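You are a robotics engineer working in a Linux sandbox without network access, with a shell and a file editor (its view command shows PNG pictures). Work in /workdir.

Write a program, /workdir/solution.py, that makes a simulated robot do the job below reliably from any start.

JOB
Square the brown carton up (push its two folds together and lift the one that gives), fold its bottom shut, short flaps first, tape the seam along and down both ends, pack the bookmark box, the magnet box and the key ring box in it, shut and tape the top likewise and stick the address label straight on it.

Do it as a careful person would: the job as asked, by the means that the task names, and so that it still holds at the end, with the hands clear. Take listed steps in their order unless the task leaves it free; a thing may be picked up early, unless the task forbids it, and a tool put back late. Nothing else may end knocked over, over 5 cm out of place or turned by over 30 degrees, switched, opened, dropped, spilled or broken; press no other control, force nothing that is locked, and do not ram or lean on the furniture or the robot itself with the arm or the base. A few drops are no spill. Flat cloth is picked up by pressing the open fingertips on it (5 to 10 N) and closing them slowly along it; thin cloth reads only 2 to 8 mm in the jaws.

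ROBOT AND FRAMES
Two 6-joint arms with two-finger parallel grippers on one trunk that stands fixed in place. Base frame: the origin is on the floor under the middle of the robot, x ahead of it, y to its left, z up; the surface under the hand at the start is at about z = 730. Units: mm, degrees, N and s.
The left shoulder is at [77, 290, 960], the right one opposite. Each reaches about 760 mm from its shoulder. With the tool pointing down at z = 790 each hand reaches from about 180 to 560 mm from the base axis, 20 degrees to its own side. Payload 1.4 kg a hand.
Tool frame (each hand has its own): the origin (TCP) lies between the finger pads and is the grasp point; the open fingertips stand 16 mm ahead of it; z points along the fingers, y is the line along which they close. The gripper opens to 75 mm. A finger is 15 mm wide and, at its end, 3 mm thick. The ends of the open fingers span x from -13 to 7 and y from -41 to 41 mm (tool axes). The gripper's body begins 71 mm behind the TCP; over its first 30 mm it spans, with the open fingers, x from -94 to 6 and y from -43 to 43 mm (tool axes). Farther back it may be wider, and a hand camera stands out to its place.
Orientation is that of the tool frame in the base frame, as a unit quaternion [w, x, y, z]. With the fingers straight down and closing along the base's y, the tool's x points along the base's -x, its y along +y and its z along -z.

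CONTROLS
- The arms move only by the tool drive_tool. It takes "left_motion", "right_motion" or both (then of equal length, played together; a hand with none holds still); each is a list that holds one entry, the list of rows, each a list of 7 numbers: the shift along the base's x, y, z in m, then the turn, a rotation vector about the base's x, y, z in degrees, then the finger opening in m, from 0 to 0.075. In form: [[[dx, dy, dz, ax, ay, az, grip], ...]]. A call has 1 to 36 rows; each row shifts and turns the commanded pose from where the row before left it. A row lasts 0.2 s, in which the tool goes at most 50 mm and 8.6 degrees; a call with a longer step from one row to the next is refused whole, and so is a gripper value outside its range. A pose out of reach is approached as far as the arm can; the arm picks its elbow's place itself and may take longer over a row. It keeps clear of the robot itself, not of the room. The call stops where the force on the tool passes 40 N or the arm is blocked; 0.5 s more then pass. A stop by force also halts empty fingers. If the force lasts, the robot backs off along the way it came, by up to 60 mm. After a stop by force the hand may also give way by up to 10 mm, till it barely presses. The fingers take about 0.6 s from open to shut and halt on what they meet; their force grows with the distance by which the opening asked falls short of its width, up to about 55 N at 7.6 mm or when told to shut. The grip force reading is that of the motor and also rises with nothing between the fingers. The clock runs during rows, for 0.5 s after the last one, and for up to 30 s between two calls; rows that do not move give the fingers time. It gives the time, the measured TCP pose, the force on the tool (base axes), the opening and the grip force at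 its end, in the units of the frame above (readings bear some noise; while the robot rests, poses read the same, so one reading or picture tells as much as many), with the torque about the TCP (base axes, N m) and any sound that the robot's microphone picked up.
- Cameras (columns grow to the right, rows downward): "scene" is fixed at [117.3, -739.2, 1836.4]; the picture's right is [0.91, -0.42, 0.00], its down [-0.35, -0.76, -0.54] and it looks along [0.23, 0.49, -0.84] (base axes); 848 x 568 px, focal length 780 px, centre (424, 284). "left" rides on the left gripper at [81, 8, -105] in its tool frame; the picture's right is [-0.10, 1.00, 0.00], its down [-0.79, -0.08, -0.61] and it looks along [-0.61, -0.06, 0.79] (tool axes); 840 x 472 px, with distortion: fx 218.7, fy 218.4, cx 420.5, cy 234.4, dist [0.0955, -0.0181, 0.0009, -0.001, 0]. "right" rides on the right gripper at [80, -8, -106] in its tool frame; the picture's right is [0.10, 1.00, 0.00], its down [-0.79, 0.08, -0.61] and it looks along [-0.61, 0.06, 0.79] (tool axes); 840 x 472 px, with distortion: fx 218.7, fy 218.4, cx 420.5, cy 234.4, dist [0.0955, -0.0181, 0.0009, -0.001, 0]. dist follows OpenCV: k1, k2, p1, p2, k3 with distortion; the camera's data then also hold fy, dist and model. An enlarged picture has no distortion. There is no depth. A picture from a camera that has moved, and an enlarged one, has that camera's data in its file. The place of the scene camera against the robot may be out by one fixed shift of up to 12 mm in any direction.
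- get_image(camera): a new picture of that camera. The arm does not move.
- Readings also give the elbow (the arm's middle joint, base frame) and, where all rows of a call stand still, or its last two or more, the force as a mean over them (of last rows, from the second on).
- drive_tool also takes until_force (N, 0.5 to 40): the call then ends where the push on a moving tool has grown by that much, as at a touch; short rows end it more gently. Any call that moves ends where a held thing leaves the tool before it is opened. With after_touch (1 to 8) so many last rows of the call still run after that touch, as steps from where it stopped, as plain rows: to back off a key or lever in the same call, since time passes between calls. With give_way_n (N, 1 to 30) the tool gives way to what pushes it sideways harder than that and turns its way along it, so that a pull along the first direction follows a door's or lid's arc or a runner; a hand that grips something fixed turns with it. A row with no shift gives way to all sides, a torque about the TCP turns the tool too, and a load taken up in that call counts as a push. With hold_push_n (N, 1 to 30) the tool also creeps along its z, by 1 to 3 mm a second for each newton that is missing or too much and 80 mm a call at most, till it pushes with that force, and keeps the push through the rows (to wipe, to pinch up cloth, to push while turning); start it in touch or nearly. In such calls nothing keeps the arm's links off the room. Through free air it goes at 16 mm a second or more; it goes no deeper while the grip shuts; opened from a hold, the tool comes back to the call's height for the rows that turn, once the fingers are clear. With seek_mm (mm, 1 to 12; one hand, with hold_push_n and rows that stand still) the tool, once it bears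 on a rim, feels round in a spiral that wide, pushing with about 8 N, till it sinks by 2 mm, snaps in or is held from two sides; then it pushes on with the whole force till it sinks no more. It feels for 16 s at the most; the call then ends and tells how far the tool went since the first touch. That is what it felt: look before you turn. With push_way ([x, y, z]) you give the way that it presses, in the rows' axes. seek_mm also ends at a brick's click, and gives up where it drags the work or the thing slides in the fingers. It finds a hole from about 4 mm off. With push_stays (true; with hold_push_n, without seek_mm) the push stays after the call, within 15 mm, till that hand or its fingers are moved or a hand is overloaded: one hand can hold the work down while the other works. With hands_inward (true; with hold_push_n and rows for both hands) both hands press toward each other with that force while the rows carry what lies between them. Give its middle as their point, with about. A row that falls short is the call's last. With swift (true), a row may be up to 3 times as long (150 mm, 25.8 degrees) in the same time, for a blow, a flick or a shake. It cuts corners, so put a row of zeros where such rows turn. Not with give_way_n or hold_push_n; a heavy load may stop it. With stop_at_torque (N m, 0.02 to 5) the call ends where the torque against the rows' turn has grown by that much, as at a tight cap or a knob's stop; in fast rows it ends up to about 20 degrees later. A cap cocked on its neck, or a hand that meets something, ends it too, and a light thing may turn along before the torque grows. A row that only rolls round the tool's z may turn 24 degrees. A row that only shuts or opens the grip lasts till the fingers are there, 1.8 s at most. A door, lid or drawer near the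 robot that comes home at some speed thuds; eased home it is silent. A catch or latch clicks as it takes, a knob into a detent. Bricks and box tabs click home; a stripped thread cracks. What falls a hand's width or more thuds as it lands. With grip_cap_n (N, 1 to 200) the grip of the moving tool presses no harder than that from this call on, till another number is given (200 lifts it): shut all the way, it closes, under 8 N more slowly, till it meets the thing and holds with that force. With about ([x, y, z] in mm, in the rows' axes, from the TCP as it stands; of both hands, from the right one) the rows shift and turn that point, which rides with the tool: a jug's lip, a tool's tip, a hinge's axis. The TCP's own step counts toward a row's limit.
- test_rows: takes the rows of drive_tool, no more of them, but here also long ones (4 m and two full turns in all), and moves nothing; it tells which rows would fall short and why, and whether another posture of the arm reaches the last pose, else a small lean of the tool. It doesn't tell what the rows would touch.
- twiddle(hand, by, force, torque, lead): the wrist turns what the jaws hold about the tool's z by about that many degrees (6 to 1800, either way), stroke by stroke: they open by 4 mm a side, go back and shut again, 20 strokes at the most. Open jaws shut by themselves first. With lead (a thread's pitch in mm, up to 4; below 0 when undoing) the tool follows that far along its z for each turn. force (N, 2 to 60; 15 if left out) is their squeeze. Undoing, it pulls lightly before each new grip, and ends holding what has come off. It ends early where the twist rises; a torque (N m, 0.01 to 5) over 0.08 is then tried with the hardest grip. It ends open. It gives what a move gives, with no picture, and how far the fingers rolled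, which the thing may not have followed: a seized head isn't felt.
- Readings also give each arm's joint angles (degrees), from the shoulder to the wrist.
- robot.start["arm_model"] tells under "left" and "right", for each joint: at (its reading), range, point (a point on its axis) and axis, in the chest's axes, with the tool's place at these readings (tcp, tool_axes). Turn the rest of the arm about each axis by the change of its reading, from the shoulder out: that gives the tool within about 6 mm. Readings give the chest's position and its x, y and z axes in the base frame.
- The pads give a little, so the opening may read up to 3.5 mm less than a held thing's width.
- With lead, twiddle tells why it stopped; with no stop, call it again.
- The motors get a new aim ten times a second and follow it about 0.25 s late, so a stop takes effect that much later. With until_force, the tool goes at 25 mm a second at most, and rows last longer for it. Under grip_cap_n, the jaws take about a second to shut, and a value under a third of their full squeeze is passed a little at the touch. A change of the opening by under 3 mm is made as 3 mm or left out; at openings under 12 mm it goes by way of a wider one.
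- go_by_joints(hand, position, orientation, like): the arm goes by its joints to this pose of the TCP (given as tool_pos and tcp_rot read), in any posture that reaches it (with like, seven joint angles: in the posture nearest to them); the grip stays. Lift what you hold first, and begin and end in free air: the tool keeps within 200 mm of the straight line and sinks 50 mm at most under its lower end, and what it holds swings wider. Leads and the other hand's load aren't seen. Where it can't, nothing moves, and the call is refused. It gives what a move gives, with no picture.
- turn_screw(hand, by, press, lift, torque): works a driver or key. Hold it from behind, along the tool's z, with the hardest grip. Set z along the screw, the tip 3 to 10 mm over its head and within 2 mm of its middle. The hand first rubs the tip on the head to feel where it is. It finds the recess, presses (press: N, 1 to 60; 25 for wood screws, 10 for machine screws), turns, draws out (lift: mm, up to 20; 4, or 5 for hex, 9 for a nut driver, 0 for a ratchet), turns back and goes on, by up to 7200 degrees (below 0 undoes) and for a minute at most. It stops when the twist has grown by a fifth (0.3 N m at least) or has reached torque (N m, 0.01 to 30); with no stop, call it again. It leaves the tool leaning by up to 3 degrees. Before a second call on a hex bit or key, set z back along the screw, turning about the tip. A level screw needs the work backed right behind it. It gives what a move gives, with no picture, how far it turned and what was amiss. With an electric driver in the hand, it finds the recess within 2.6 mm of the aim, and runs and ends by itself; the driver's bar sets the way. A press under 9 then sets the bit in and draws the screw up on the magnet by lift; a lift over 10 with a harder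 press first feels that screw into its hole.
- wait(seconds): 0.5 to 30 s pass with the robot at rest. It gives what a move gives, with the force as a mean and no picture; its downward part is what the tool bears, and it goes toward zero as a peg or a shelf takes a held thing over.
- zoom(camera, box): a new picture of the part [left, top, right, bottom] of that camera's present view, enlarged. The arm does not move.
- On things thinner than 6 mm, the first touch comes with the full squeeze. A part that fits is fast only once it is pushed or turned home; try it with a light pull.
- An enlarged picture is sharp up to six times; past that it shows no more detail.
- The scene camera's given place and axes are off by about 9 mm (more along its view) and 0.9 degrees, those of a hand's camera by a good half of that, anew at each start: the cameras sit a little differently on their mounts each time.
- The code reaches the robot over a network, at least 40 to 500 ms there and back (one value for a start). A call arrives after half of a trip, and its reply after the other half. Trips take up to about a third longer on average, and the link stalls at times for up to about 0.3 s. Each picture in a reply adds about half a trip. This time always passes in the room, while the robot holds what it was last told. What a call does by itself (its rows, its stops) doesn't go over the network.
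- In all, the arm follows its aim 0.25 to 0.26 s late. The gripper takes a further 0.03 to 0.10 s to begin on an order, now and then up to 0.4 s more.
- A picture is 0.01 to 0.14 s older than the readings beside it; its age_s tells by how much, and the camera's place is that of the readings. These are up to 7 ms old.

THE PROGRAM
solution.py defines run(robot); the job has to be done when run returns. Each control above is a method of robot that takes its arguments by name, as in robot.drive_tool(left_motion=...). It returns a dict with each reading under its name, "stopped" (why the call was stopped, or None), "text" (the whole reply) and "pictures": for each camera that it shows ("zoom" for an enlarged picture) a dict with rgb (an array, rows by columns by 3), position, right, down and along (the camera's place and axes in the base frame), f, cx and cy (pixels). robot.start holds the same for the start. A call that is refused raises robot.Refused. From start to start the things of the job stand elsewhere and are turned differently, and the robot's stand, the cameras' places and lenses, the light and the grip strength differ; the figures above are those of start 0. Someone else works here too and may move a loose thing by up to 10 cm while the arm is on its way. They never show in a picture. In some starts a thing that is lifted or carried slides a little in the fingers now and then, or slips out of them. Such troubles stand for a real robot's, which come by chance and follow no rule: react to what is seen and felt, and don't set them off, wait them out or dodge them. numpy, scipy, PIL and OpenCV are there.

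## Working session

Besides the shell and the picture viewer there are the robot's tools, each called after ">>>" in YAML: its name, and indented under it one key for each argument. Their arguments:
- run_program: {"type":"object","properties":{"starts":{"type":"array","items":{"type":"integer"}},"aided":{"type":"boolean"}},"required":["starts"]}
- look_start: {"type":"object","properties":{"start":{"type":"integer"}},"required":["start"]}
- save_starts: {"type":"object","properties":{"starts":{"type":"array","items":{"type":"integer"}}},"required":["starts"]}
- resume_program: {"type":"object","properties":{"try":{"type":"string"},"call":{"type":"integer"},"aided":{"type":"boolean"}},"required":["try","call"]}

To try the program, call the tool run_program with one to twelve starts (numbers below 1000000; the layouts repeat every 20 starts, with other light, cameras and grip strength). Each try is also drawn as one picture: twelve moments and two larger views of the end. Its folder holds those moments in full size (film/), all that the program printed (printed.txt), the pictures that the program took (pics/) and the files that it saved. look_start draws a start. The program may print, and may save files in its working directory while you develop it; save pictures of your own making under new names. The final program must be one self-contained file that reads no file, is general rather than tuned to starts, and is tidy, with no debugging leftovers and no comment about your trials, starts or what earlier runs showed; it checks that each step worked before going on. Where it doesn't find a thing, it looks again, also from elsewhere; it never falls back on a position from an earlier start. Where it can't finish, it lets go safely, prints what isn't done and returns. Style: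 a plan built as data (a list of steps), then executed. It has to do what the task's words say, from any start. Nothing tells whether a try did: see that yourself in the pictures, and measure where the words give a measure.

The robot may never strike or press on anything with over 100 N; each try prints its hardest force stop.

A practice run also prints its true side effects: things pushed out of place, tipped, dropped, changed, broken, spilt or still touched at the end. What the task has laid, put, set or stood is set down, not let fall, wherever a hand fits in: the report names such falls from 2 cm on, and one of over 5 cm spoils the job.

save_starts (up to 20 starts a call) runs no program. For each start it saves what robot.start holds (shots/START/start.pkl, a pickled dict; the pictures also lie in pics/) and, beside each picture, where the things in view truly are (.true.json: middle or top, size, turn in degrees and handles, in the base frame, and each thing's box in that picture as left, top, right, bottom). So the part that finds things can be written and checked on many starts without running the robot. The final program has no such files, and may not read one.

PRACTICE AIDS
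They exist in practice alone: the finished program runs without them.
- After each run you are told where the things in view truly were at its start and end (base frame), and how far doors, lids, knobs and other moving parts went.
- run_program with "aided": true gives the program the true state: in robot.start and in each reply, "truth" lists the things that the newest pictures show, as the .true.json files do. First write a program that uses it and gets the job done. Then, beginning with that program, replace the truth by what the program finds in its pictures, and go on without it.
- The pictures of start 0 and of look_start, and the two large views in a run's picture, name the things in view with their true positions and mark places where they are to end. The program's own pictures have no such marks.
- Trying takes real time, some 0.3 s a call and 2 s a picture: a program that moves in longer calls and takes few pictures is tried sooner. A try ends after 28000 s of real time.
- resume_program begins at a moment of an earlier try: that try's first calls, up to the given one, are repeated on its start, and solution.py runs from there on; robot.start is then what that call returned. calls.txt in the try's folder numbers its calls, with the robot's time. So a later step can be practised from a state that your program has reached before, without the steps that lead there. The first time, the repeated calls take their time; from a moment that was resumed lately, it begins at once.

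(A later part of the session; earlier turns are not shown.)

>>> run_program:
  starts: [608,609,610,611,612,613,614,615]

```text
start 608: the program ran to its end; ended at 1255 s after 669 calls; force stops 0; side effects: none; picture: runs/120_start608/film.png
truly, at the start (base frame, mm): brown carton middle [359.0, -54.0, 732.0], turned -81.0 degrees; bookmark box middle [457.0, 276.0, 742.0], turned -32.0 degrees; brown carton inside top [315.0, -61.0, 813.0], turned -81.0 degrees; magnet box middle [500.0, 117.0, 746.0], turned -4.0 degrees; key ring box middle [356.0, 132.0, 744.0], turned -47.0 degrees; address label middle [650.0, 192.0, 805.0], turned -114.0 degrees; brown carton left bottom flap middle [268.0, -38.0, 738.0], turned to 0.0 degrees (shut 90.0, open 0.0); brown carton front bottom flap middle [268.0, -68.0, 732.0], turned to 0.0 degrees (shut 90.0, open 0.0); brown carton left wall middle [354.0, -25.0, 738.0], turned to 2.0 degrees (shut 90.0, open 0.0); brown carton back bottom flap middle [293.0, -226.0, 741.0], turned to 0.0 degrees (shut 90.0, open 0.0); brown carton left top flap middle [440.0, -11.0, 738.0], turned to 0.0 degrees (shut 90.0, open 0.0); brown carton back wall middle [383.0, -213.0, 741.0], turned to 178.0 degrees (shut 90.0, open 0.0); brown carton front top flap middle [449.0, -41.0, 732.0], turned to 0.0 degrees (shut 90.0, open 0.0); brown carton right bottom flap middle [301.0, -256.0, 735.0], turned to -0.0 degrees (shut 90.0, open 0.0); brown carton right wall middle [387.0, -243.0, 735.0], turned to 2.0 degrees (shut 90.0, open 0.0); brown carton back top flap middle [473.0, -199.0, 741.0], turned to 0.0 degrees (shut 90.0, open 0.0)
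truly, at the end (base frame, mm): brown carton middle [473.0, -32.0, 782.0], turned -43.0 degrees; magnet box middle [477.0, -92.0, 753.0], turned -42.0 degrees; key ring box middle [401.0, -27.0, 751.0], turned 139.0 degrees; address label middle [650.0, 192.0, 805.0], turned -114.0 degrees; chipboard gift tag middle [170.0, 690.0, 761.0], turned 6.0 degrees; chipboard gift tag middle [340.0, 690.0, 761.0], turned -7.0 degrees; brown carton back top flap middle [387.0, -132.0, 858.0], turned to 53.1 degrees (shut 90.0, open 0.0)
truly, parts that move: brown carton left bottom flap turns from 90 (shut) to 0 (open) degrees: 0 at the start, -0.3 to 135.7 on the way, 89.7 at the end; brown carton front bottom flap turns from 90 (shut) to 0 (open) degrees: 0 at the start, -1.5 to 90.3 on the way, 90 at the end; brown carton left wall turns from 90 (shut) to 0 (open) degrees: 2 at the start, 2 to 130.4 on the way, 87.9 at the end; brown carton back bottom flap turns from 90 (shut) to 0 (open) degrees: 0 at the start, -9.9 to 90.3 on the way, 90 at the end; brown carton left top flap turns from 90 (shut) to 0 (open) degrees: 0 at the start, -0.6 to 122.3 on the way, 88.8 at the end; brown carton back wall turns from 90 (shut) to 0 (open) degrees: 178 at the start, 49.6 to 178 on the way, 92.1 at the end; brown carton front top flap turns from 90 (shut) to 0 (open) degrees: 0 at the start, -1.2 to 90.3 on the way, 53 at the end; brown carton right bottom flap turns from 90 (shut) to 0 (open) degrees: -0 at the start, -0.1 to 136.7 on the way, 89.7 at the end
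Trying to pack the key ring box: stopped in row 8 (left hand): the held thing left the tool.
Trying to tape the top: stopped in row 17 (right hand): the held thing left the tool.
Trying to tape the top: there is no room to move the tape gun.
Trying to tape the top: there is no room to move the tape gun.
Trying to tape the top: there is no room to move the tape gun.
Trying to tape the top: there is no room to move the tape gun.
Trying to tape the top: there is no room to move the tape gun.
Trying to tape the top: there is no room to move the tape gun.
Trying to tape the top: there is no room to move the tape gun.
Not done: tape the top; check the top's tape; stick the label on; press it down; check the label; put the tape gun back; take the hands clear.

start 609: the program ran to its end; ended at 1341 s after 759 calls; force stops 0; side effects: none; picture: runs/120_start609/film.png
truly, at the start (base frame, mm): brown carton middle [400.0, -211.0, 732.0], turned -83.0 degrees; bookmark box middle [338.0, 107.0, 742.0], turned -168.0 degrees; brown carton inside top [355.0, -217.0, 813.0], turned -83.0 degrees; magnet box middle [382.0, -40.0, 746.0], turned 1.0 degrees; key ring box middle [235.0, -62.0, 744.0], turned 22.0 degrees; address label middle [558.0, 3.0, 805.0], turned -87.0 degrees; chipboard gift tag middle [240.0, 540.0, 761.0], turned -7.0 degrees; brown carton front bottom flap middle [309.0, -222.0, 732.0], turned to 0.0 degrees (shut 90.0, open 0.0); brown carton left bottom flap middle [309.0, -192.0, 738.0], turned to 0.0 degrees (shut 90.0, open 0.0); brown carton back bottom flap middle [328.0, -381.0, 741.0], turned to 0.0 degrees (shut 90.0, open 0.0); brown carton left wall middle [396.0, -182.0, 738.0], turned to 2.0 degrees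 (shut 90.0, open 0.0); brown carton back wall middle [419.0, -370.0, 741.0], turned to 178.0 degrees (shut 90.0, open 0.0); brown carton left top flap middle [483.0, -171.0, 738.0], turned to 0.0 degrees (shut 90.0, open 0.0); brown carton front top flap middle [490.0, -200.0, 732.0], turned to 0.0 degrees (shut 90.0, open 0.0); kitchen scale middle [210.0, 710.0, 769.0], turned 0.0 degrees; brown carton back top flap middle [509.0, -359.0, 741.0], turned to 0.0 degrees (shut 90.0, open 0.0)
truly, at the end (base frame, mm): brown carton middle [460.0, -85.0, 782.0], turned -48.0 degrees; address label middle [435.0, -121.0, 835.0], turned -140.0 degrees; teal tape gun middle [362.0, -608.0, 759.0], turned -7.0 degrees; brown carton back wall middle [342.0, -199.0, 782.0], turned to 92.3 degrees (shut 90.0, open 0.0); brown carton back top flap middle [372.0, -172.0, 833.0], turned to 90.2 degrees (shut 90.0, open 0.0); brown carton right top flap middle [447.0, -196.0, 829.0], turned to 90.0 degrees (shut 90.0, open 0.0)
truly, parts that move: brown carton front bottom flap turns from 90 (shut) to 0 (open) degrees: 0 at the start, -1.3 to 90.3 on the way, 90 at the end; brown carton left bottom flap turns from 90 (shut) to 0 (open) degrees: 0 at the start, 0 to 135 on the way, 89.7 at the end; brown carton back bottom flap turns from 90 (shut) to 0 (open) degrees: 0 at the start, -8.9 to 90.3 on the way, 90 at the end; brown carton left wall turns from 90 (shut) to 0 (open) degrees: 2 at the start, 2 to 131.2 on the way, 87.7 at the end; brown carton back wall turns from 90 (shut) to 0 (open) degrees: 178 at the start, 48.8 to 178 on the way, 92.3 at the end; brown carton left top flap turns from 90 (shut) to 0 (open) degrees: 0 at the start, -0.5 to 135.1 on the way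, 90 at the end; brown carton front top flap turns from 90 (shut) to 0 (open) degrees: 0 at the start, -0.4 to 90.3 on the way, 90.3 at the end; brown carton back top flap turns from 90 (shut) to 0 (open) degrees: 0 at the start, -7.7 to 90.3 on the way, 90.2 at the end
The carton is packed, taped shut and labelled.

start 610: the program ran to its end; ended at 1490 s after 887 calls; force stops 0; side effects: none; picture: runs/120_start610/film.png
truly, at the start (base frame, mm): brown carton middle [400.0, -120.0, 732.0], turned -90.0 degrees; bookmark box middle [436.0, 136.0, 742.0], turned 145.0 degrees; brown carton inside top [355.0, -120.0, 813.0], turned -90.0 degrees; magnet box middle [589.0, -16.0, 746.0], turned -102.0 degrees; key ring box middle [295.0, 158.0, 744.0], turned -82.0 degrees; address label middle [575.0, 120.0, 805.0], turned -90.0 degrees; brown carton left bottom flap middle [313.0, -90.0, 738.0], turned to 0.0 degrees (shut 90.0, open 0.0); brown carton front bottom flap middle [309.0, -120.0, 732.0], turned to 0.0 degrees (shut 90.0, open 0.0); brown carton left wall middle [400.0, -90.0, 738.0], turned to 2.0 degrees (shut 90.0, open 0.0); brown carton back bottom flap middle [309.0, -280.0, 741.0], turned to 0.0 degrees (shut 90.0, open 0.0); label feeder middle [601.0, 120.0, 767.0], turned -90.0 degrees; brown carton back wall middle [400.0, -280.0, 741.0], turned to 178.0 degrees (shut 90.0, open 0.0); brown carton right bottom flap middle [313.0, -310.0, 735.0], turned to -0.0 degrees (shut 90.0, open 0.0); brown carton right wall middle [400.0, -310.0, 735.0], turned to 2.0 degrees (shut 90.0, open 0.0); brown carton left top flap middle [487.0, -90.0, 738.0], turned to 0.0 degrees (shut 90.0, open 0.0); brown carton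 front top flap middle [491.0, -120.0, 732.0], turned to 0.0 degrees (shut 90.0, open 0.0)
truly, at the end (base frame, mm): brown carton middle [471.0, -34.0, 782.0], turned -44.0 degrees; address label middle [452.0, -74.0, 835.0], turned -135.0 degrees; chipboard gift tag middle [120.0, 640.0, 761.0], turned 6.0 degrees; chipboard gift tag middle [290.0, 640.0, 761.0], turned -7.0 degrees; teal tape gun middle [438.0, -532.0, 759.0], turned 10.0 degrees
truly, parts that move: brown carton left bottom flap turns from 90 (shut) to 0 (open) degrees: 0 at the start, 0 to 134.8 on the way, 89.7 at the end; brown carton front bottom flap turns from 90 (shut) to 0 (open) degrees: 0 at the start, -0.5 to 90.3 on the way, 90 at the end; brown carton left wall turns from 90 (shut) to 0 (open) degrees: 2 at the start, 2 to 131.1 on the way, 87.6 at the end; brown carton back bottom flap turns from 90 (shut) to 0 (open) degrees: 0 at the start, -6.4 to 90.3 on the way, 90 at the end; brown carton back wall turns from 90 (shut) to 0 (open) degrees: 178 at the start, 48.9 to 178 on the way, 92.4 at the end; brown carton right bottom flap turns from 90 (shut) to 0 (open) degrees: -0 at the start, -0.1 to 139.7 on the way, 89.7 at the end; brown carton right wall turns from 90 (shut) to 0 (open) degrees: 2 at the start, 2 to 131.1 on the way, 87.6 at the end; brown carton left top flap turns from 90 (shut) to 0 (open) degrees: 0 at the start, -1 to 135.8 on the way, 90 at the end
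Trying to pack the magnet box: the fingers met something beside the magnet box.
Trying to tape the top: stopped in row 6 (right hand): the held thing left the tool.
The carton is packed, taped shut and labelled.

start 611: the program ran to its end; ended at 1815 s after 940 calls; force stops 0; side effects: none; picture: runs/120_start611/film.png
truly, at the start (base frame, mm): bookmark box middle [482.0, 166.0, 742.0], turned 4.0 degrees; brown carton inside top [455.0, -170.0, 813.0], turned -90.0 degrees; magnet box middle [557.0, 7.0, 746.0], turned -1.0 degrees; key ring box middle [346.0, 85.0, 744.0], turned 92.0 degrees; address label middle [675.0, 70.0, 805.0], turned -90.0 degrees; brown carton front bottom flap middle [409.0, -170.0, 732.0], turned to 0.0 degrees (shut 90.0, open 0.0); brown carton left bottom flap middle [413.0, -140.0, 738.0], turned to 0.0 degrees (shut 90.0, open 0.0); brown carton back bottom flap middle [409.0, -330.0, 741.0], turned to 0.0 degrees (shut 90.0, open 0.0); brown carton right bottom flap middle [413.0, -360.0, 735.0], turned to -0.0 degrees (shut 90.0, open 0.0); brown carton left wall middle [500.0, -140.0, 738.0], turned to 2.0 degrees (shut 90.0, open 0.0); brown carton back wall middle [500.0, -330.0, 741.0], turned to 178.0 degrees (shut 90.0, open 0.0); brown carton right wall middle [500.0, -360.0, 735.0], turned to 2.0 degrees (shut 90.0, open 0.0); brown carton left top flap middle [587.0, -140.0, 738.0], turned to 0.0 degrees (shut 90.0, open 0.0); brown carton front top flap middle [591.0, -170.0, 732.0], turned to 0.0 degrees (shut 90.0, open 0.0); brown carton back top flap middle [591.0, -330.0, 741.0], turned to 0.0 degrees (shut 90.0, open 0.0); brown carton right top flap middle [588.0, -360.0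, 735.0], turned to -0.0 degrees (shut 90.0, open 0.0)
truly, at the end (base frame, mm): brown carton middle [481.0, -34.0, 782.0], turned -38.0 degrees; address label middle [461.0, -76.0, 835.0], turned -126.0 degrees; chipboard gift tag middle [220.0, 590.0, 761.0], turned 6.0 degrees; chipboard gift tag middle [390.0, 590.0, 761.0], turned -7.0 degrees; ink pad middle [100.0, 720.0, 768.0], turned 90.0 degrees; kitchen scale tare button middle [415.0, 674.0, 779.0], slid to -0.0 (shut 0.0, open 2.0); kitchen scale middle [360.0, 760.0, 769.0], turned 0.0 degrees
truly, parts that move: brown carton front bottom flap turns from 90 (shut) to 0 (open) degrees: 0 at the start, -1.5 to 90.3 on the way, 90 at the end; brown carton left bottom flap turns from 90 (shut) to 0 (open) degrees: 0 at the start, -0.3 to 137.1 on the way, 89.7 at the end; brown carton back bottom flap turns from 90 (shut) to 0 (open) degrees: 0 at the start, -11.4 to 90.3 on the way, 90 at the end; brown carton right bottom flap turns from 90 (shut) to 0 (open) degrees: -0 at the start, -0 to 138.1 on the way, 89.7 at the end; brown carton left wall turns from 90 (shut) to 0 (open) degrees: 2 at the start, 2 to 132.1 on the way, 88.4 at the end; brown carton back wall turns from 90 (shut) to 0 (open) degrees: 178 at the start, 47.9 to 178 on the way, 91.6 at the end; brown carton right wall turns from 90 (shut) to 0 (open) degrees: 2 at the start, 2 to 132.1 on the way, 88.4 at the end; brown carton left top flap turns from 90 (shut) to 0 (open) degrees: 0 at the start, -0.7 to 134.9 on the way, 90 at the end
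About to set the boxes aside: the magnet box has moved.
About to fold the bottom's long flaps: the carton has moved.
Trying to check the top's tape: stopped in row 34 (right hand): the held thing left the tool.
Trying to stick the label on: left hand out of reach, approached as far as the arm can: row 1 (row 1: the arm can't take that pose from this posture.
The carton is packed, taped shut and labelled.

start 612: the program ran to its end; ended at 1366 s after 781 calls; force stops 0; side effects: none; picture: runs/120_start612/film.png
truly, at the start (base frame, mm): brown carton middle [460.0, -220.0, 732.0], turned -90.0 degrees; bookmark box middle [357.0, 6.0, 742.0], turned -96.0 degrees; brown carton inside top [415.0, -220.0, 813.0], turned -90.0 degrees; magnet box middle [558.0, -1.0, 746.0], turned 129.0 degrees; key ring box middle [564.0, 141.0, 744.0], turned -3.0 degrees; address label middle [708.0, 17.0, 805.0], turned -120.0 degrees; chipboard gift tag middle [390.0, 540.0, 761.0], turned -7.0 degrees; kitchen scale tare button middle [415.0, 624.0, 779.0], slid to -0.0 (shut 0.0, open 2.0); chipboard gift tag middle [220.0, 540.0, 761.0], turned 6.0 degrees; brown carton left bottom flap middle [372.0, -190.0, 738.0], turned to 0.0 degrees (shut 90.0, open 0.0); brown carton front bottom flap middle [368.0, -220.0, 732.0], turned to 0.0 degrees (shut 90.0, open 0.0); kitchen scale middle [360.0, 710.0, 769.0], turned 0.0 degrees; brown carton left wall middle [460.0, -190.0, 738.0], turned to 2.0 degrees (shut 90.0, open 0.0); brown carton back bottom flap middle [368.0, -380.0, 741.0], turned to 0.0 degrees (shut 90.0, open 0.0); brown carton back wall middle [459.0, -380.0, 741.0], turned to 178.0 degrees (shut 90.0, open 0.0); brown carton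 left top flap middle [547.0, -190.0, 738.0], turned to 0.0 degrees (shut 90.0, open 0.0)
truly, at the end (base frame, mm): brown carton middle [472.0, -33.0, 782.0], turned -43.0 degrees; address label middle [449.0, -72.0, 835.0], turned -132.0 degrees; chipboard gift tag middle [390.0, 540.0, 761.0], turned -7.0 degrees
truly, parts that move: kitchen scale tare button slides from 0 (shut) to 2 (open) mm: -0 at the start, -0 to -0 on the way, -0 at the end; brown carton left bottom flap turns from 90 (shut) to 0 (open) degrees: 0 at the start, 0 to 133.4 on the way, 89.7 at the end; brown carton front bottom flap turns from 90 (shut) to 0 (open) degrees: 0 at the start, -0.9 to 90.3 on the way, 90 at the end; brown carton left wall turns from 90 (shut) to 0 (open) degrees: 2 at the start, 2 to 130.1 on the way, 87.6 at the end; brown carton back bottom flap turns from 90 (shut) to 0 (open) degrees: 0 at the start, -7.8 to 90.3 on the way, 90 at the end; brown carton back wall turns from 90 (shut) to 0 (open) degrees: 178 at the start, 49.9 to 178 on the way, 92.4 at the end; brown carton left top flap turns from 90 (shut) to 0 (open) degrees: 0 at the start, -0.9 to 123 on the way, 90 at the end; brown carton front top flap turns from 90 (shut) to 0 (open) degrees: 0 at the start, -1.6 to 90.3 on the way, 90.3 at the end
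About to set the boxes aside: the magnet box has moved.
Trying to set the boxes aside: the magnet box can't be taken where it lies.
The carton is packed, taped shut and labelled.

start 613: the program ran to its end; ended at 1385 s after 838 calls; force stops 0; side effects: none; picture: runs/120_start613/film.png
truly, at the start (base frame, mm): brown carton middle [468.0, -160.0, 732.0], turned -92.0 degrees; bookmark box middle [372.0, 143.0, 742.0], turned 117.0 degrees; brown carton inside top [423.0, -159.0, 813.0], turned -92.0 degrees; magnet box middle [497.0, 58.0, 746.0], turned -57.0 degrees; key ring box middle [341.0, -5.0, 744.0], turned -145.0 degrees; address label middle [607.0, 124.0, 805.0], turned -86.0 degrees; brown carton back bottom flap middle [371.0, -317.0, 741.0], turned to 0.0 degrees (shut 90.0, open 0.0); chipboard gift tag middle [340.0, 590.0, 761.0], turned -7.0 degrees; brown carton front bottom flap middle [377.0, -157.0, 732.0], turned to 0.0 degrees (shut 90.0, open 0.0); chipboard gift tag middle [170.0, 590.0, 761.0], turned 6.0 degrees; brown carton right bottom flap middle [374.0, -347.0, 735.0], turned to -0.0 degrees (shut 90.0, open 0.0); brown carton left bottom flap middle [382.0, -127.0, 738.0], turned to 0.0 degrees (shut 90.0, open 0.0); brown carton back wall middle [463.0, -320.0, 741.0], turned to 178.0 degrees (shut 90.0, open 0.0); brown carton right wall middle [461.0, -350.0, 735.0], turned to 2.0 degrees (shut 90.0, open 0.0); brown carton left wall middle [469.0, -130.0, 738.0], turned to 2.0 degrees (shut 90.0, open 0.0); kitchen scale tare button middle [365.0, 674.0, 779.0], slid to -0.0 (shut 0.0, open 2.0)
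truly, at the end (base frame, mm): brown carton middle [472.0, -31.0, 782.0], turned -45.0 degrees; address label middle [447.0, -66.0, 835.0], turned -135.0 degrees; chipboard gift tag middle [170.0, 590.0, 761.0], turned 6.0 degrees; chipboard gift tag middle [340.0, 590.0, 761.0], turned -7.0 degrees; kitchen scale tare button middle [365.0, 674.0, 779.0], slid to -0.0 (shut 0.0, open 2.0); ink pad middle [50.0, 720.0, 768.0], turned 90.0 degrees; kitchen scale middle [310.0, 760.0, 769.0], turned 0.0 degrees
truly, parts that move: brown carton back bottom flap turns from 90 (shut) to 0 (open) degrees: 0 at the start, -5.7 to 90.3 on the way, 90 at the end; brown carton front bottom flap turns from 90 (shut) to 0 (open) degrees: 0 at the start, -0.4 to 90.3 on the way, 90 at the end; brown carton right bottom flap turns from 90 (shut) to 0 (open) degrees: -0 at the start, -0 to 137.6 on the way, 89.7 at the end; brown carton left bottom flap turns from 90 (shut) to 0 (open) degrees: 0 at the start, -0.3 to 134.5 on the way, 89.7 at the end; brown carton back wall turns from 90 (shut) to 0 (open) degrees: 178 at the start, 48.1 to 178 on the way, 92.4 at the end; brown carton right wall turns from 90 (shut) to 0 (open) degrees: 2 at the start, 2 to 131.9 on the way, 87.6 at the end; brown carton left wall turns from 90 (shut) to 0 (open) degrees: 2 at the start, 2 to 131.9 on the way, 87.6 at the end; kitchen scale tare button slides from 0 (shut) to 2 (open) mm: -0 at the start, -0 to -0 on the way, -0 at the end
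Trying to fold the bottom's long flaps: the long flaps are not held down.
The carton is packed, taped shut and labelled.

start 614: the program ran to its end; ended at 1447 s after 869 calls; force stops 0; side effects: none; picture: runs/120_start614/film.png
truly, at the start (base frame, mm): brown carton middle [450.0, -220.0, 732.0], turned -90.0 degrees; bookmark box middle [366.0, 138.0, 742.0], turned 136.0 degrees; brown carton inside top [405.0, -220.0, 813.0], turned -90.0 degrees; magnet box middle [519.0, -5.0, 746.0], turned -35.0 degrees; key ring box middle [350.0, -25.0, 744.0], turned -6.0 degrees; address label middle [625.0, 20.0, 805.0], turned -90.0 degrees; chipboard gift tag middle [340.0, 540.0, 761.0], turned -7.0 degrees; kitchen scale tare button middle [365.0, 624.0, 779.0], slid to -0.0 (shut 0.0, open 2.0); brown carton front bottom flap middle [359.0, -220.0, 732.0], turned to 0.0 degrees (shut 90.0, open 0.0); brown carton left bottom flap middle [363.0, -190.0, 738.0], turned to 0.0 degrees (shut 90.0, open 0.0); brown carton back bottom flap middle [359.0, -380.0, 741.0], turned to 0.0 degrees (shut 90.0, open 0.0); brown carton right bottom flap middle [363.0, -410.0, 735.0], turned to -0.0 degrees (shut 90.0, open 0.0); brown carton left wall middle [450.0, -190.0, 738.0], turned to 2.0 degrees (shut 90.0, open 0.0); kitchen scale middle [310.0, 710.0, 769.0], turned 0.0 degrees; brown carton back wall middle [450.0, -380.0, 741.0], turned to 178.0 degrees (shut 90.0, open 0.0); brown carton right wall middle [450.0, -410.0, 735.0], turned to 2.0 degrees (shut 90.0, open 0.0)
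truly, at the end (base frame, mm): brown carton middle [484.0, -49.0, 782.0], turned -45.0 degrees; address label middle [459.0, -84.0, 835.0], turned -136.0 degrees; chipboard gift tag middle [340.0, 540.0, 761.0], turned -7.0 degrees; kitchen scale middle [310.0, 710.0, 769.0], turned 0.0 degrees; teal tape gun middle [489.0, -631.0, 759.0], turned 11.0 degrees
truly, parts that move: kitchen scale tare button slides from 0 (shut) to 2 (open) mm: -0 at the start, -0 to -0 on the way, -0 at the end; brown carton front bottom flap turns from 90 (shut) to 0 (open) degrees: 0 at the start, -2 to 90.3 on the way, 90 at the end; brown carton left bottom flap turns from 90 (shut) to 0 (open) degrees: 0 at the start, -0.2 to 134.4 on the way, 89.7 at the end; brown carton back bottom flap turns from 90 (shut) to 0 (open) degrees: 0 at the start, -7.2 to 90.3 on the way, 90 at the end; brown carton right bottom flap turns from 90 (shut) to 0 (open) degrees: -0 at the start, -0.1 to 136.2 on the way, 89.7 at the end; brown carton left wall turns from 90 (shut) to 0 (open) degrees: 2 at the start, 2 to 130.1 on the way, 87.9 at the end; brown carton back wall turns from 90 (shut) to 0 (open) degrees: 178 at the start, 49.9 to 178 on the way, 92.1 at the end; brown carton right wall turns from 90 (shut) to 0 (open) degrees: 2 at the start, 2 to 130.1 on the way, 87.9 at the end
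Trying to set the boxes aside: stopped in row 8 (left hand): the held thing left the tool.
Trying to put the tape gun back: the tape gun is not where it was to be set down.
The carton is packed, taped shut and labelled.

start 615: the program ran to its end; ended at 1661 s after 881 calls; force stops 0; side effects: none; picture: runs/120_start615/film.png
truly, at the start (base frame, mm): brown carton middle [500.0, -220.0, 732.0], turned -90.0 degrees; bookmark box middle [479.0, 127.0, 742.0], turned 170.0 degrees; brown carton inside top [455.0, -220.0, 813.0], turned -90.0 degrees; magnet box middle [533.0, -39.0, 746.0], turned -101.0 degrees; key ring box middle [432.0, 20.0, 744.0], turned 178.0 degrees; address label middle [675.0, 20.0, 805.0], turned -90.0 degrees; chipboard gift tag middle [390.0, 540.0, 761.0], turned -7.0 degrees; brown carton left bottom flap middle [413.0, -190.0, 738.0], turned to 0.0 degrees (shut 90.0, open 0.0); brown carton front bottom flap middle [409.0, -220.0, 732.0], turned to 0.0 degrees (shut 90.0, open 0.0); kitchen scale tare button middle [415.0, 624.0, 779.0], slid to -0.0 (shut 0.0, open 2.0); chipboard gift tag middle [220.0, 540.0, 761.0], turned 6.0 degrees; brown carton back bottom flap middle [409.0, -380.0, 741.0], turned to 0.0 degrees (shut 90.0, open 0.0); brown carton left wall middle [500.0, -190.0, 738.0], turned to 2.0 degrees (shut 90.0, open 0.0); brown carton right bottom flap middle [413.0, -410.0, 735.0], turned to -0.0 degrees (shut 90.0, open 0.0); kitchen scale middle [360.0, 710.0, 769.0], turned 0.0 degrees; brown carton back wall middle [500.0, -380.0, 741.0], turned to 178.0 degrees (shut 90.0, open 0.0)
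truly, at the end (base frame, mm): brown carton middle [481.0, -38.0, 782.0], turned -42.0 degrees; address label middle [458.0, -75.0, 835.0], turned -133.0 degrees; chipboard gift tag middle [220.0, 540.0, 761.0], turned 6.0 degrees
truly, parts that move: brown carton left bottom flap turns from 90 (shut) to 0 (open) degrees: 0 at the start, -0.2 to 136.8 on the way, 89.7 at the end; brown carton front bottom flap turns from 90 (shut) to 0 (open) degrees: 0 at the start, -0.5 to 90.3 on the way, 90 at the end; kitchen scale tare button slides from 0 (shut) to 2 (open) mm: -0 at the start, -0 to -0 on the way, -0 at the end; brown carton back bottom flap turns from 90 (shut) to 0 (open) degrees: 0 at the start, -9.7 to 90.3 on the way, 90 at the end; brown carton left wall turns from 90 (shut) to 0 (open) degrees: 2 at the start, 2 to 130.4 on the way, 87.8 at the end; brown carton right bottom flap turns from 90 (shut) to 0 (open) degrees: -0 at the start, -1 to 136.1 on the way, 89.7 at the end; brown carton back wall turns from 90 (shut) to 0 (open) degrees: 178 at the start, 49.6 to 178 on the way, 92.2 at the end; brown carton right wall turns from 90 (shut) to 0 (open) degrees: 2 at the start, 2 to 130.4 on the way, 87.8 at the end
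Trying to set the boxes aside: stopped in row 6 (left hand): the held thing left the tool.
Trying to pack the magnet box: the magnet box is not between the fingers.
Trying to pack the key ring box: stopped in row 6 (right hand): the held thing left the tool.
Trying to pack the key ring box: stopped in row 5 (right hand): the held thing left the tool.
The carton is packed, taped shut and labelled.
```

```bash
cd /workdir/dev; ls ../runs/120_start608/pics | grep png | tail -24 | tr '\n' ' '; python3 pv.py 120_start608 $(ls ../runs/120_start608/pics | grep png | tail -3 | cut -c1-3 | sed 's/^0*//'); ls ../runs/120_start608/film; awk '$4!="drive_tool"' ../runs/120_start608/calls.txt | awk '$1>570{printf "%s:%s:%s ",$1,$2,substr($4,1,4)}'
```

```text
630_right.png 632_right.png 644_left.png 653_left.png 661_left.png 662_right.png 664_right.png 666_right.png 677_right.png 679_right.png 681_right.png 683_right.png 687_right.png 689_right.png 693_right.png 695_right.png 700_right.png 702_right.png 706_right.png 708_right.png 712_right.png 714_right.png 718_right.png 720_right.png 00_0s.png
01_36s.png
02_77s.png
03_158s.png
04_219s.png
05_305s.png
06_430s.png
07_592s.png
08_775s.png
09_961s.png
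10_1125s.png
11_1255s.png
575:1051.9:get_ 576:1052.2:get_ 578:1054.3:get_ 589:1075.2:get_ 598:1089.9:get_ 606:1102.8:get_ 607:1103.1:get_ 609:1107.2:get_ 611:1112.0:get_ 618:1126.2:wait 621:1131.7:get_ 623:1135.3:get_ 625:1138.9:get_ 627:1142.3:get_ 628:1148.8:wait 631:1153.8:get_ 633:1157.2:get_ 634:1164.1:wait 637:1169.0:get_ 639:1173.3:get_ 640:1180.1:wait 643:1184.8:get_ 645:1188.2:get_ 646:1194.8:wait 649:1199.7:get_ 651:1203.3:get_ 652:1210.0:wait 655:1215.0:get_ 657:1219.2:get_ 658:1225.7:wait 661:1230.4:get_ 663:1233.9:get_ 664:1240.7:wait 
```

View /workdir/w/a.png

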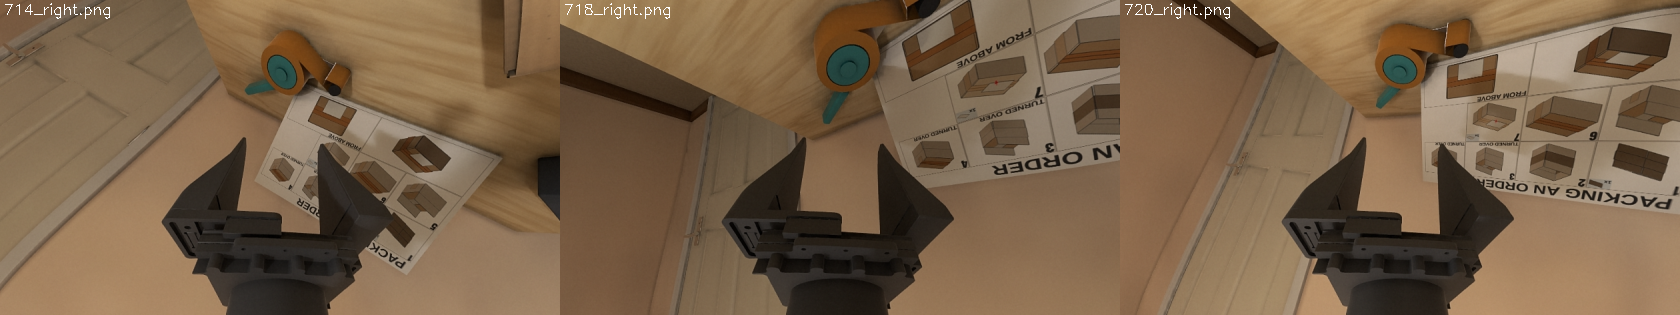

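View /workdir/runs/120_start608/film.png

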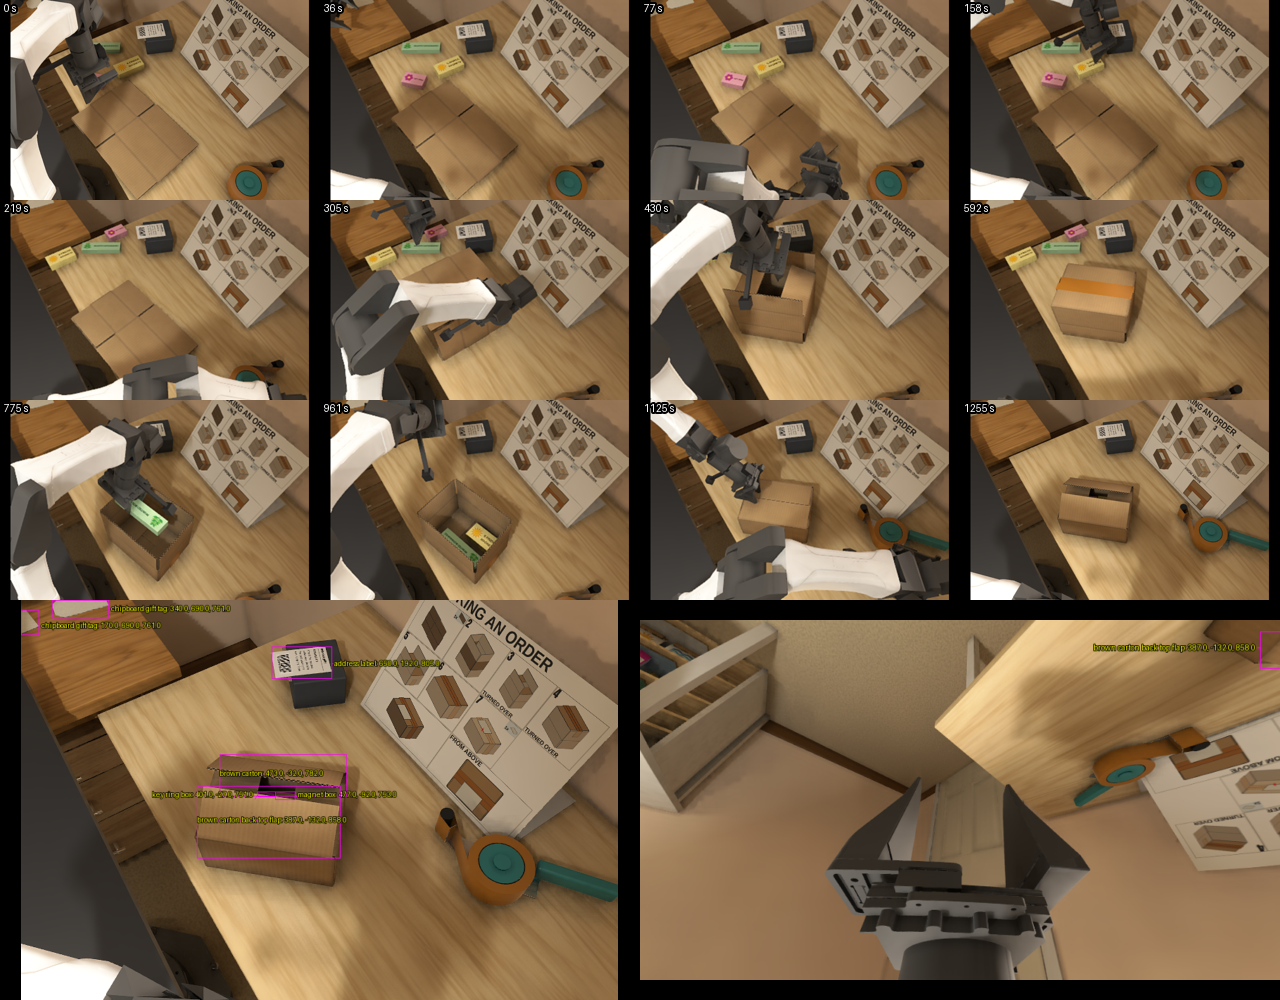

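```bash
cd /workdir/dev; grep -n "class Box" -A50 ../fin/d_things.py | cut -d- -f2-; grep -n "class Table" -A36 ../fin/d_things.py | cut -d- -f2-; grep -n "weight" ../fin/d_things.py; sed -n 1,75p dry3.py | cut -c1-200; sed -n 128,182p ../fin/j_tape.py
```

```text
167:class Box(Thing):
    size: tuple = ()
    weight = 0.7

    @property
    def floor(self):
        return self.centre[2] - self.size[2] / 2

    def laid(self, table, spot, yaw):
        return Box(at_height(spot, table.level(spot) + self.size[2] / 2), rz(yaw), self.size)

    def propped(self, table):
        return self.floor > table.level(self.centre) + 6 or self.rotation[2, 2] < 0.99

    def facing(self, yaw):
        """The same box, with that end as its front which points more nearly that way."""
        return self.varied("turn", 180 * (abs(wrap(self.yaw - yaw)) > 90))

    def swatch(self):
        """Rows of points that have its colour: on its top."""
        length, width, height = vec(*self.size) / 2
        return np.array([[self.at(x * length, y * width, height) for x in np.linspace(-0.85, 0.85, 12)]
                         for y in np.linspace(-0.7, 0.7, 5)])

    def parts(self):
        return [block((0, 0, 0), np.eye(3), vec(*self.size) / 2)]

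    def edges(self):
        length, width, height = vec(*self.size) / 2
        return cuboid(0, 0, length, width, -height, height)


@dataclass(frozen=True)
class Gun(Thing):
    """The tape gun as it lies on its side, with x toward its nose."""
    over: int = 0  # how far it is turned about its length from the side on which it can be taken for taping
    spacing, weight, balance = 9, 4.6, (20, -10, 0)

    @property
    def yaw(self):
        return heading(self.rotation[:, 0])

    @cached_property
    def bulk(self):
        return np.column_stack([GUN_BALLS[:, :3] @ self.rotation.T + self.centre, GUN_BALLS[:, 3]])

    def swatch(self):
        """A row of points that have its colour: along its handle."""
        return np.array([[self.at(x, -17, 0) for x in range(-140, -40, 8)]])

    def parts(self):
97:class Table(Thing):
    """Its origin is the near left corner of its top, beside which a higher desk ends. What is farther off gets a wide berth."""
    spacing = 30
    width = 1010

    def parts(self):
        return [spanning((0, -self.width, -40), (900, 0, 0)), spanning((-500, 10, -100), (200, 700, 30)),
                spanning((-500, 230, -100), (900, 900, 130)),
                spanning((-300, -self.width - 600, -100), (900, -self.width - 90, 130))]

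    def screens(self):
        return []

    def edges(self):
        return [(vec(0, 0, 0), vec(520, 0, 0)), (vec(0, 0, 0), vec(0, -self.width, 0))]

    def desk(self):
        return self.blocks()[1]

    def level(self, point):
        """The height of the top under a point."""
        x, y, _ = (point - self.centre) @ self.rotation
        return TABLE_Z + 30 * (x < 200 and y > 10)

    def overhang(self, points):
        """How far the outermost of the points lies beyond the near edge or a side edge."""
        local = (np.asarray(points) - self.centre) @ self.rotation
        return max(-local[:, 0].min(), local[:, 1].max(), -self.width - local[:, 1].min())


@dataclass(frozen=True)
class Plate(Thing):
    """The front of the plate on which the arms stand."""
    spacing = 20

    def edges(self):
        return [(vec(PLATE_FRONT, -380, z), vec(PLATE_FRONT, 380, z)) for z in PLATE_Z]
27:    spacing, weight, balance = 12, 0.0, (0, 0, 0)
169:    weight = 0.7
203:    spacing, weight, balance = 9, 4.6, (20, -10, 0)
"""dry3.py FIRST LAST LAYOUTS... : plans steps on a mock from the surveyed state"""
import sys; sys.path.insert(0,'/workdir/dev')
from off import *
import time,traceback,io
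mod.DRY=True; mod.print=print=builtins.print
AUDIT=os.environ.get('A')
class Mock:
    class Refused(Exception): pass
    def __init__(s,job): s.job=job; s.rows=0; s.calls=0; s.n=0; s.pics=0; s.truth={}; s.worst={}; s.step=0
    def drive_tool(s,**k):
        rig=s.job.rig; r={**rig[LEFT].reading,**rig[RIGHT].reading,'stopped':None,'text':''}; s.calls+=1
        for h in HANDS:
            if h+'_motion' not in k: continue
            rows=k[h+'_motion'][0]; p,R=rig[h].sent; s.rows+=len(rows); assert 0<len(rows)<=36
            if k.get('until_force') in (4,5,6): rows=rows[:max(1,len(rows)//2)]; r['stopped']="as much as was asked; on the row's line"
            for w in rows:
                assert norm(w[:3])<.0501 and norm(w[3:6])<8.61 and 0<=w[6]<=.075,w
                p=p+np.array(w[:3])*1000; R=spin(w[3:6])@R; r[h+'_finger_gap']=w[6]*1000
                if AUDIT: s.audit(h,p,R,w[6]*1000)
            if r[h+'_finger_gap']==0:
                f=sys._getframe(); r[h+'_finger_gap']=rig[h].gap() if rig[h].cargo is not None else 3
                while f:
                    if f.f_code.co_name=='pick_box': r[h+'_finger_gap']=f.f_locals['box'].size[1]-2
                    if f.f_code.co_name=='pick_gun': r[h+'_finger_gap']=22
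                    f=f.f_back
            q,m=inverse(h,p,R); x,y,z,w=Rotation.from_matrix(R).as_quat()
            r.update({h+'_tool_pos':p,h+'_tcp_rot':[w,x,y,z],h+'_joint angles':np.insert(q,2,0)})
        return r
    def audit(s,h,p,R,g):
        arm=s.job.rig[h]; q,m=inverse(h,p,R); m=min(m,(q-LIMITS[:,0]).min(),(LIMITS[:,1]-q).min()); f=sys._getframe(); names=[]
        while f: names.append(f.f_code.co_name); f=f.f_back
        where=next(n for n in names if n not in('audit','drive_tool','send','move','grip','settle','follow','travel','brace','feel_down','<genexpr>','park','view_from','find','approach'))
        def note(k,v):
            if v<s.worst.get((s.step,h[0],k),(99,))[0]: s.worst[s.step,h[0],k]=(v,where)
        if m<0: note('lim',m)
        own=arm.bulk(q+arm.model.error(q),g if g or arm.cargo is None else arm.gap())
        rd=balls(h,chain(h,q),g)[:-5]
        v=(gaps(rd[:,:3],OWN_BODY)-rd[:,3]).min()
        if v<2: note('body',v)
        for name,t in s.job.things.items():
            if name in('table',CARTON) or (name==GUN and {'pick_gun','set_down'}&set(names)) or (name==FEEDER and {'reach_label','peel_label'}&set(names)) or (name in BOXES and ({'pick_box','set_down'
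            b=t.blocks()
            if not b: continue
            v=(gaps(own[:-5,:3],stacked(b))-own[:-5,3]).min()
            if v<4: note(name.split()[-1 if name not in BOXES else 0],v)
    def wait(s,**k): return {**s.job.rig[LEFT].reading,**s.job.rig[RIGHT].reading,'stopped':None,'text':''}
mod.lacks_colour=lambda *a: False
class NoView:
    def __init__(s,rig,hand): rig.robot.pics+=1
mod.View=NoView; mod.locate=lambda t,*a,**k: Fit(t,1,1000); mod.refine=mod.locate; Job.accept=mod._accept; Job.sight_load=mod._sight; Rig.settle=lambda *a:None
def _roll(job,stops,steady=None):
    job.rig.heard.append("rip")
    for stop in stops: job.rig.move({RIGHT: roller_aim(job.rig[RIGHT].cargo, job.carton, stop)}, speed=8, turn=4)
mod.bare=lambda *a:0; mod.roll=_roll; mod.climb=lambda job:_roll(job,[Stop(-125,15,2,RIGHT_END,3.5)])
_cmd=Arm.command; Arm.command=lambda a,aim:_cmd(a,aim.pushing(NO_PUSH)); _tq=Arm.loaded_joints; Arm.loaded_joints=lambda a:a.read_joints()-a.model.flex*a.torques(a.read_joints(),a.aim.pushing(NO_PUSH)
_route=Rig.route
def route(rig,hand,goal,solids,*a):
    q=rig[hand].solve(goal)[0]
    if AUDIT and q is not None:
        own=rig[hand].bulk(q,goal.grip); v=(gaps(own[:-5,:3],solids)-own[:-5,3]).min(); k=(rig.robot.step,hand[0],'goal')
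        if v<rig.robot.worst.get(k,(6,))[0]: rig.robot.worst[k]=(v,sys._getframe(3).f_code.co_name)
    return _route(rig,hand,goal,solids,*a)
Rig.route=route
mod.catch_folds=lambda job,stop,fold: vec(0,0,0)
_choose=mod.choose; CH=[]
def choose(options,score,what,enough=25,least=2):
    t=time.process_time(); o,m=best(options,score,enough)
    if not what.startswith('look') or m<least: CH.append(f'{"".join(w[0] for w in what.split())}:{m:.0f}'+(f'@{o.centre[0]:.0f},{o.centre[1]:.0f},{o.yaw:.0f}' if isinstance(o,Thing) else f'={o}' if is
    if m<least: raise Trouble('no room to '+what)
    return o
mod.choose=choose
def surveyed(n):
    f=sorted(g for g in glob.glob('/workdir/runs/*/state01_*.pkl') if int(g.split('start')[1].split('/')[0])%20==n and int(g.split('/')[3][:3])>=72)
    if f: return undump(open(f[-1],'rb').read())
    job=obj('072_start6','state01'); T=true_things(n); th=job.things
    return views


def hold_flaps(job):
    """Brings the left hand back onto the long flaps, whether a faulty strip keeps them down or not."""
    view_ends(job)
    if not job.carton.taped:
        return fold_longs(job)
    bring_in_reach(job, taping_place(job), taping_moments)
    job.park(RIGHT)
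    job.rig.travel({LEFT: near_press(job.carton, 90, 80)})
    job.rig.move({LEFT: near_press(job.carton, 90, 20)})
    job.rig.settle(LEFT)
    job.rig.move({LEFT: near_press(job.carton, 90, 4)}, {LEFT: near_press(job.carton, 90, 4, 12)}, speed=4)
    job.holding = True


def tape(job):
    rig = job.rig
    if not job.sealed:
        if not job.holding:
            hold_flaps(job)
        ready_gun(job)
        pick_gun(job, WORKING_GRASP)
        rig.move({RIGHT: rig[RIGHT].aim.up(80)}, speed=15)
        rig.travel({RIGHT: roller_aim(rig[RIGHT].cargo, job.carton, BESIDE)}, speed=30)
        rig.settle(RIGHT)
        job.sight_load(RIGHT, HANDS)
        lay_tape(job)
        put_back(job, RIGHT)


def bare(carton, views, face, spots):
    """How many of the spots on a face are seen to look no different from the card on either side of them."""
    points = np.array([[carton.at(*spot) + across * carton.rotation[:, 0] for spot in spots] for across in (7, -7, 45, -45)])
    contrast = np.full(len(spots), -np.inf)
    for view in views:
        colours, valid = view.sample(view.colours(), points)
        valid = valid.all(0) & (unit(view.centre - points[0]) @ carton.rotation @ face < -0.2)
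        difference = np.linalg.norm((colours[:2] - colours[2:].mean(0)) * (0.25, 1, 0.4), axis=-1).min(0)
        contrast[valid] = np.maximum(contrast, difference)[valid]
    return int((np.isfinite(contrast) & (contrast < 0.04)).sum())


def check_tape(job):
    """Looks at the strip. Where part of it is missing, the seam is taped again."""
    tape(job)
    views = view_ends(job)
    faces = {"top": (TOP, [(0, along, 52.7) for along in range(-96, 97, 6)]),
             **{f"{hand} end": (face, [(0, 113.4 * SIDE[hand], height) for height in range(40, 15, -4)])
                for hand, face in ((LEFT, LEFT_END), (RIGHT, RIGHT_END))}}
    missing = [name for name, face in faces.items() if bare(job.carton, views, *face) > 1]
    if missing or not job.carton.taped:
        job.sealed = False
        raise Trouble(f"tape is missing on the {' and the '.join(missing or ['flaps'])}")
```

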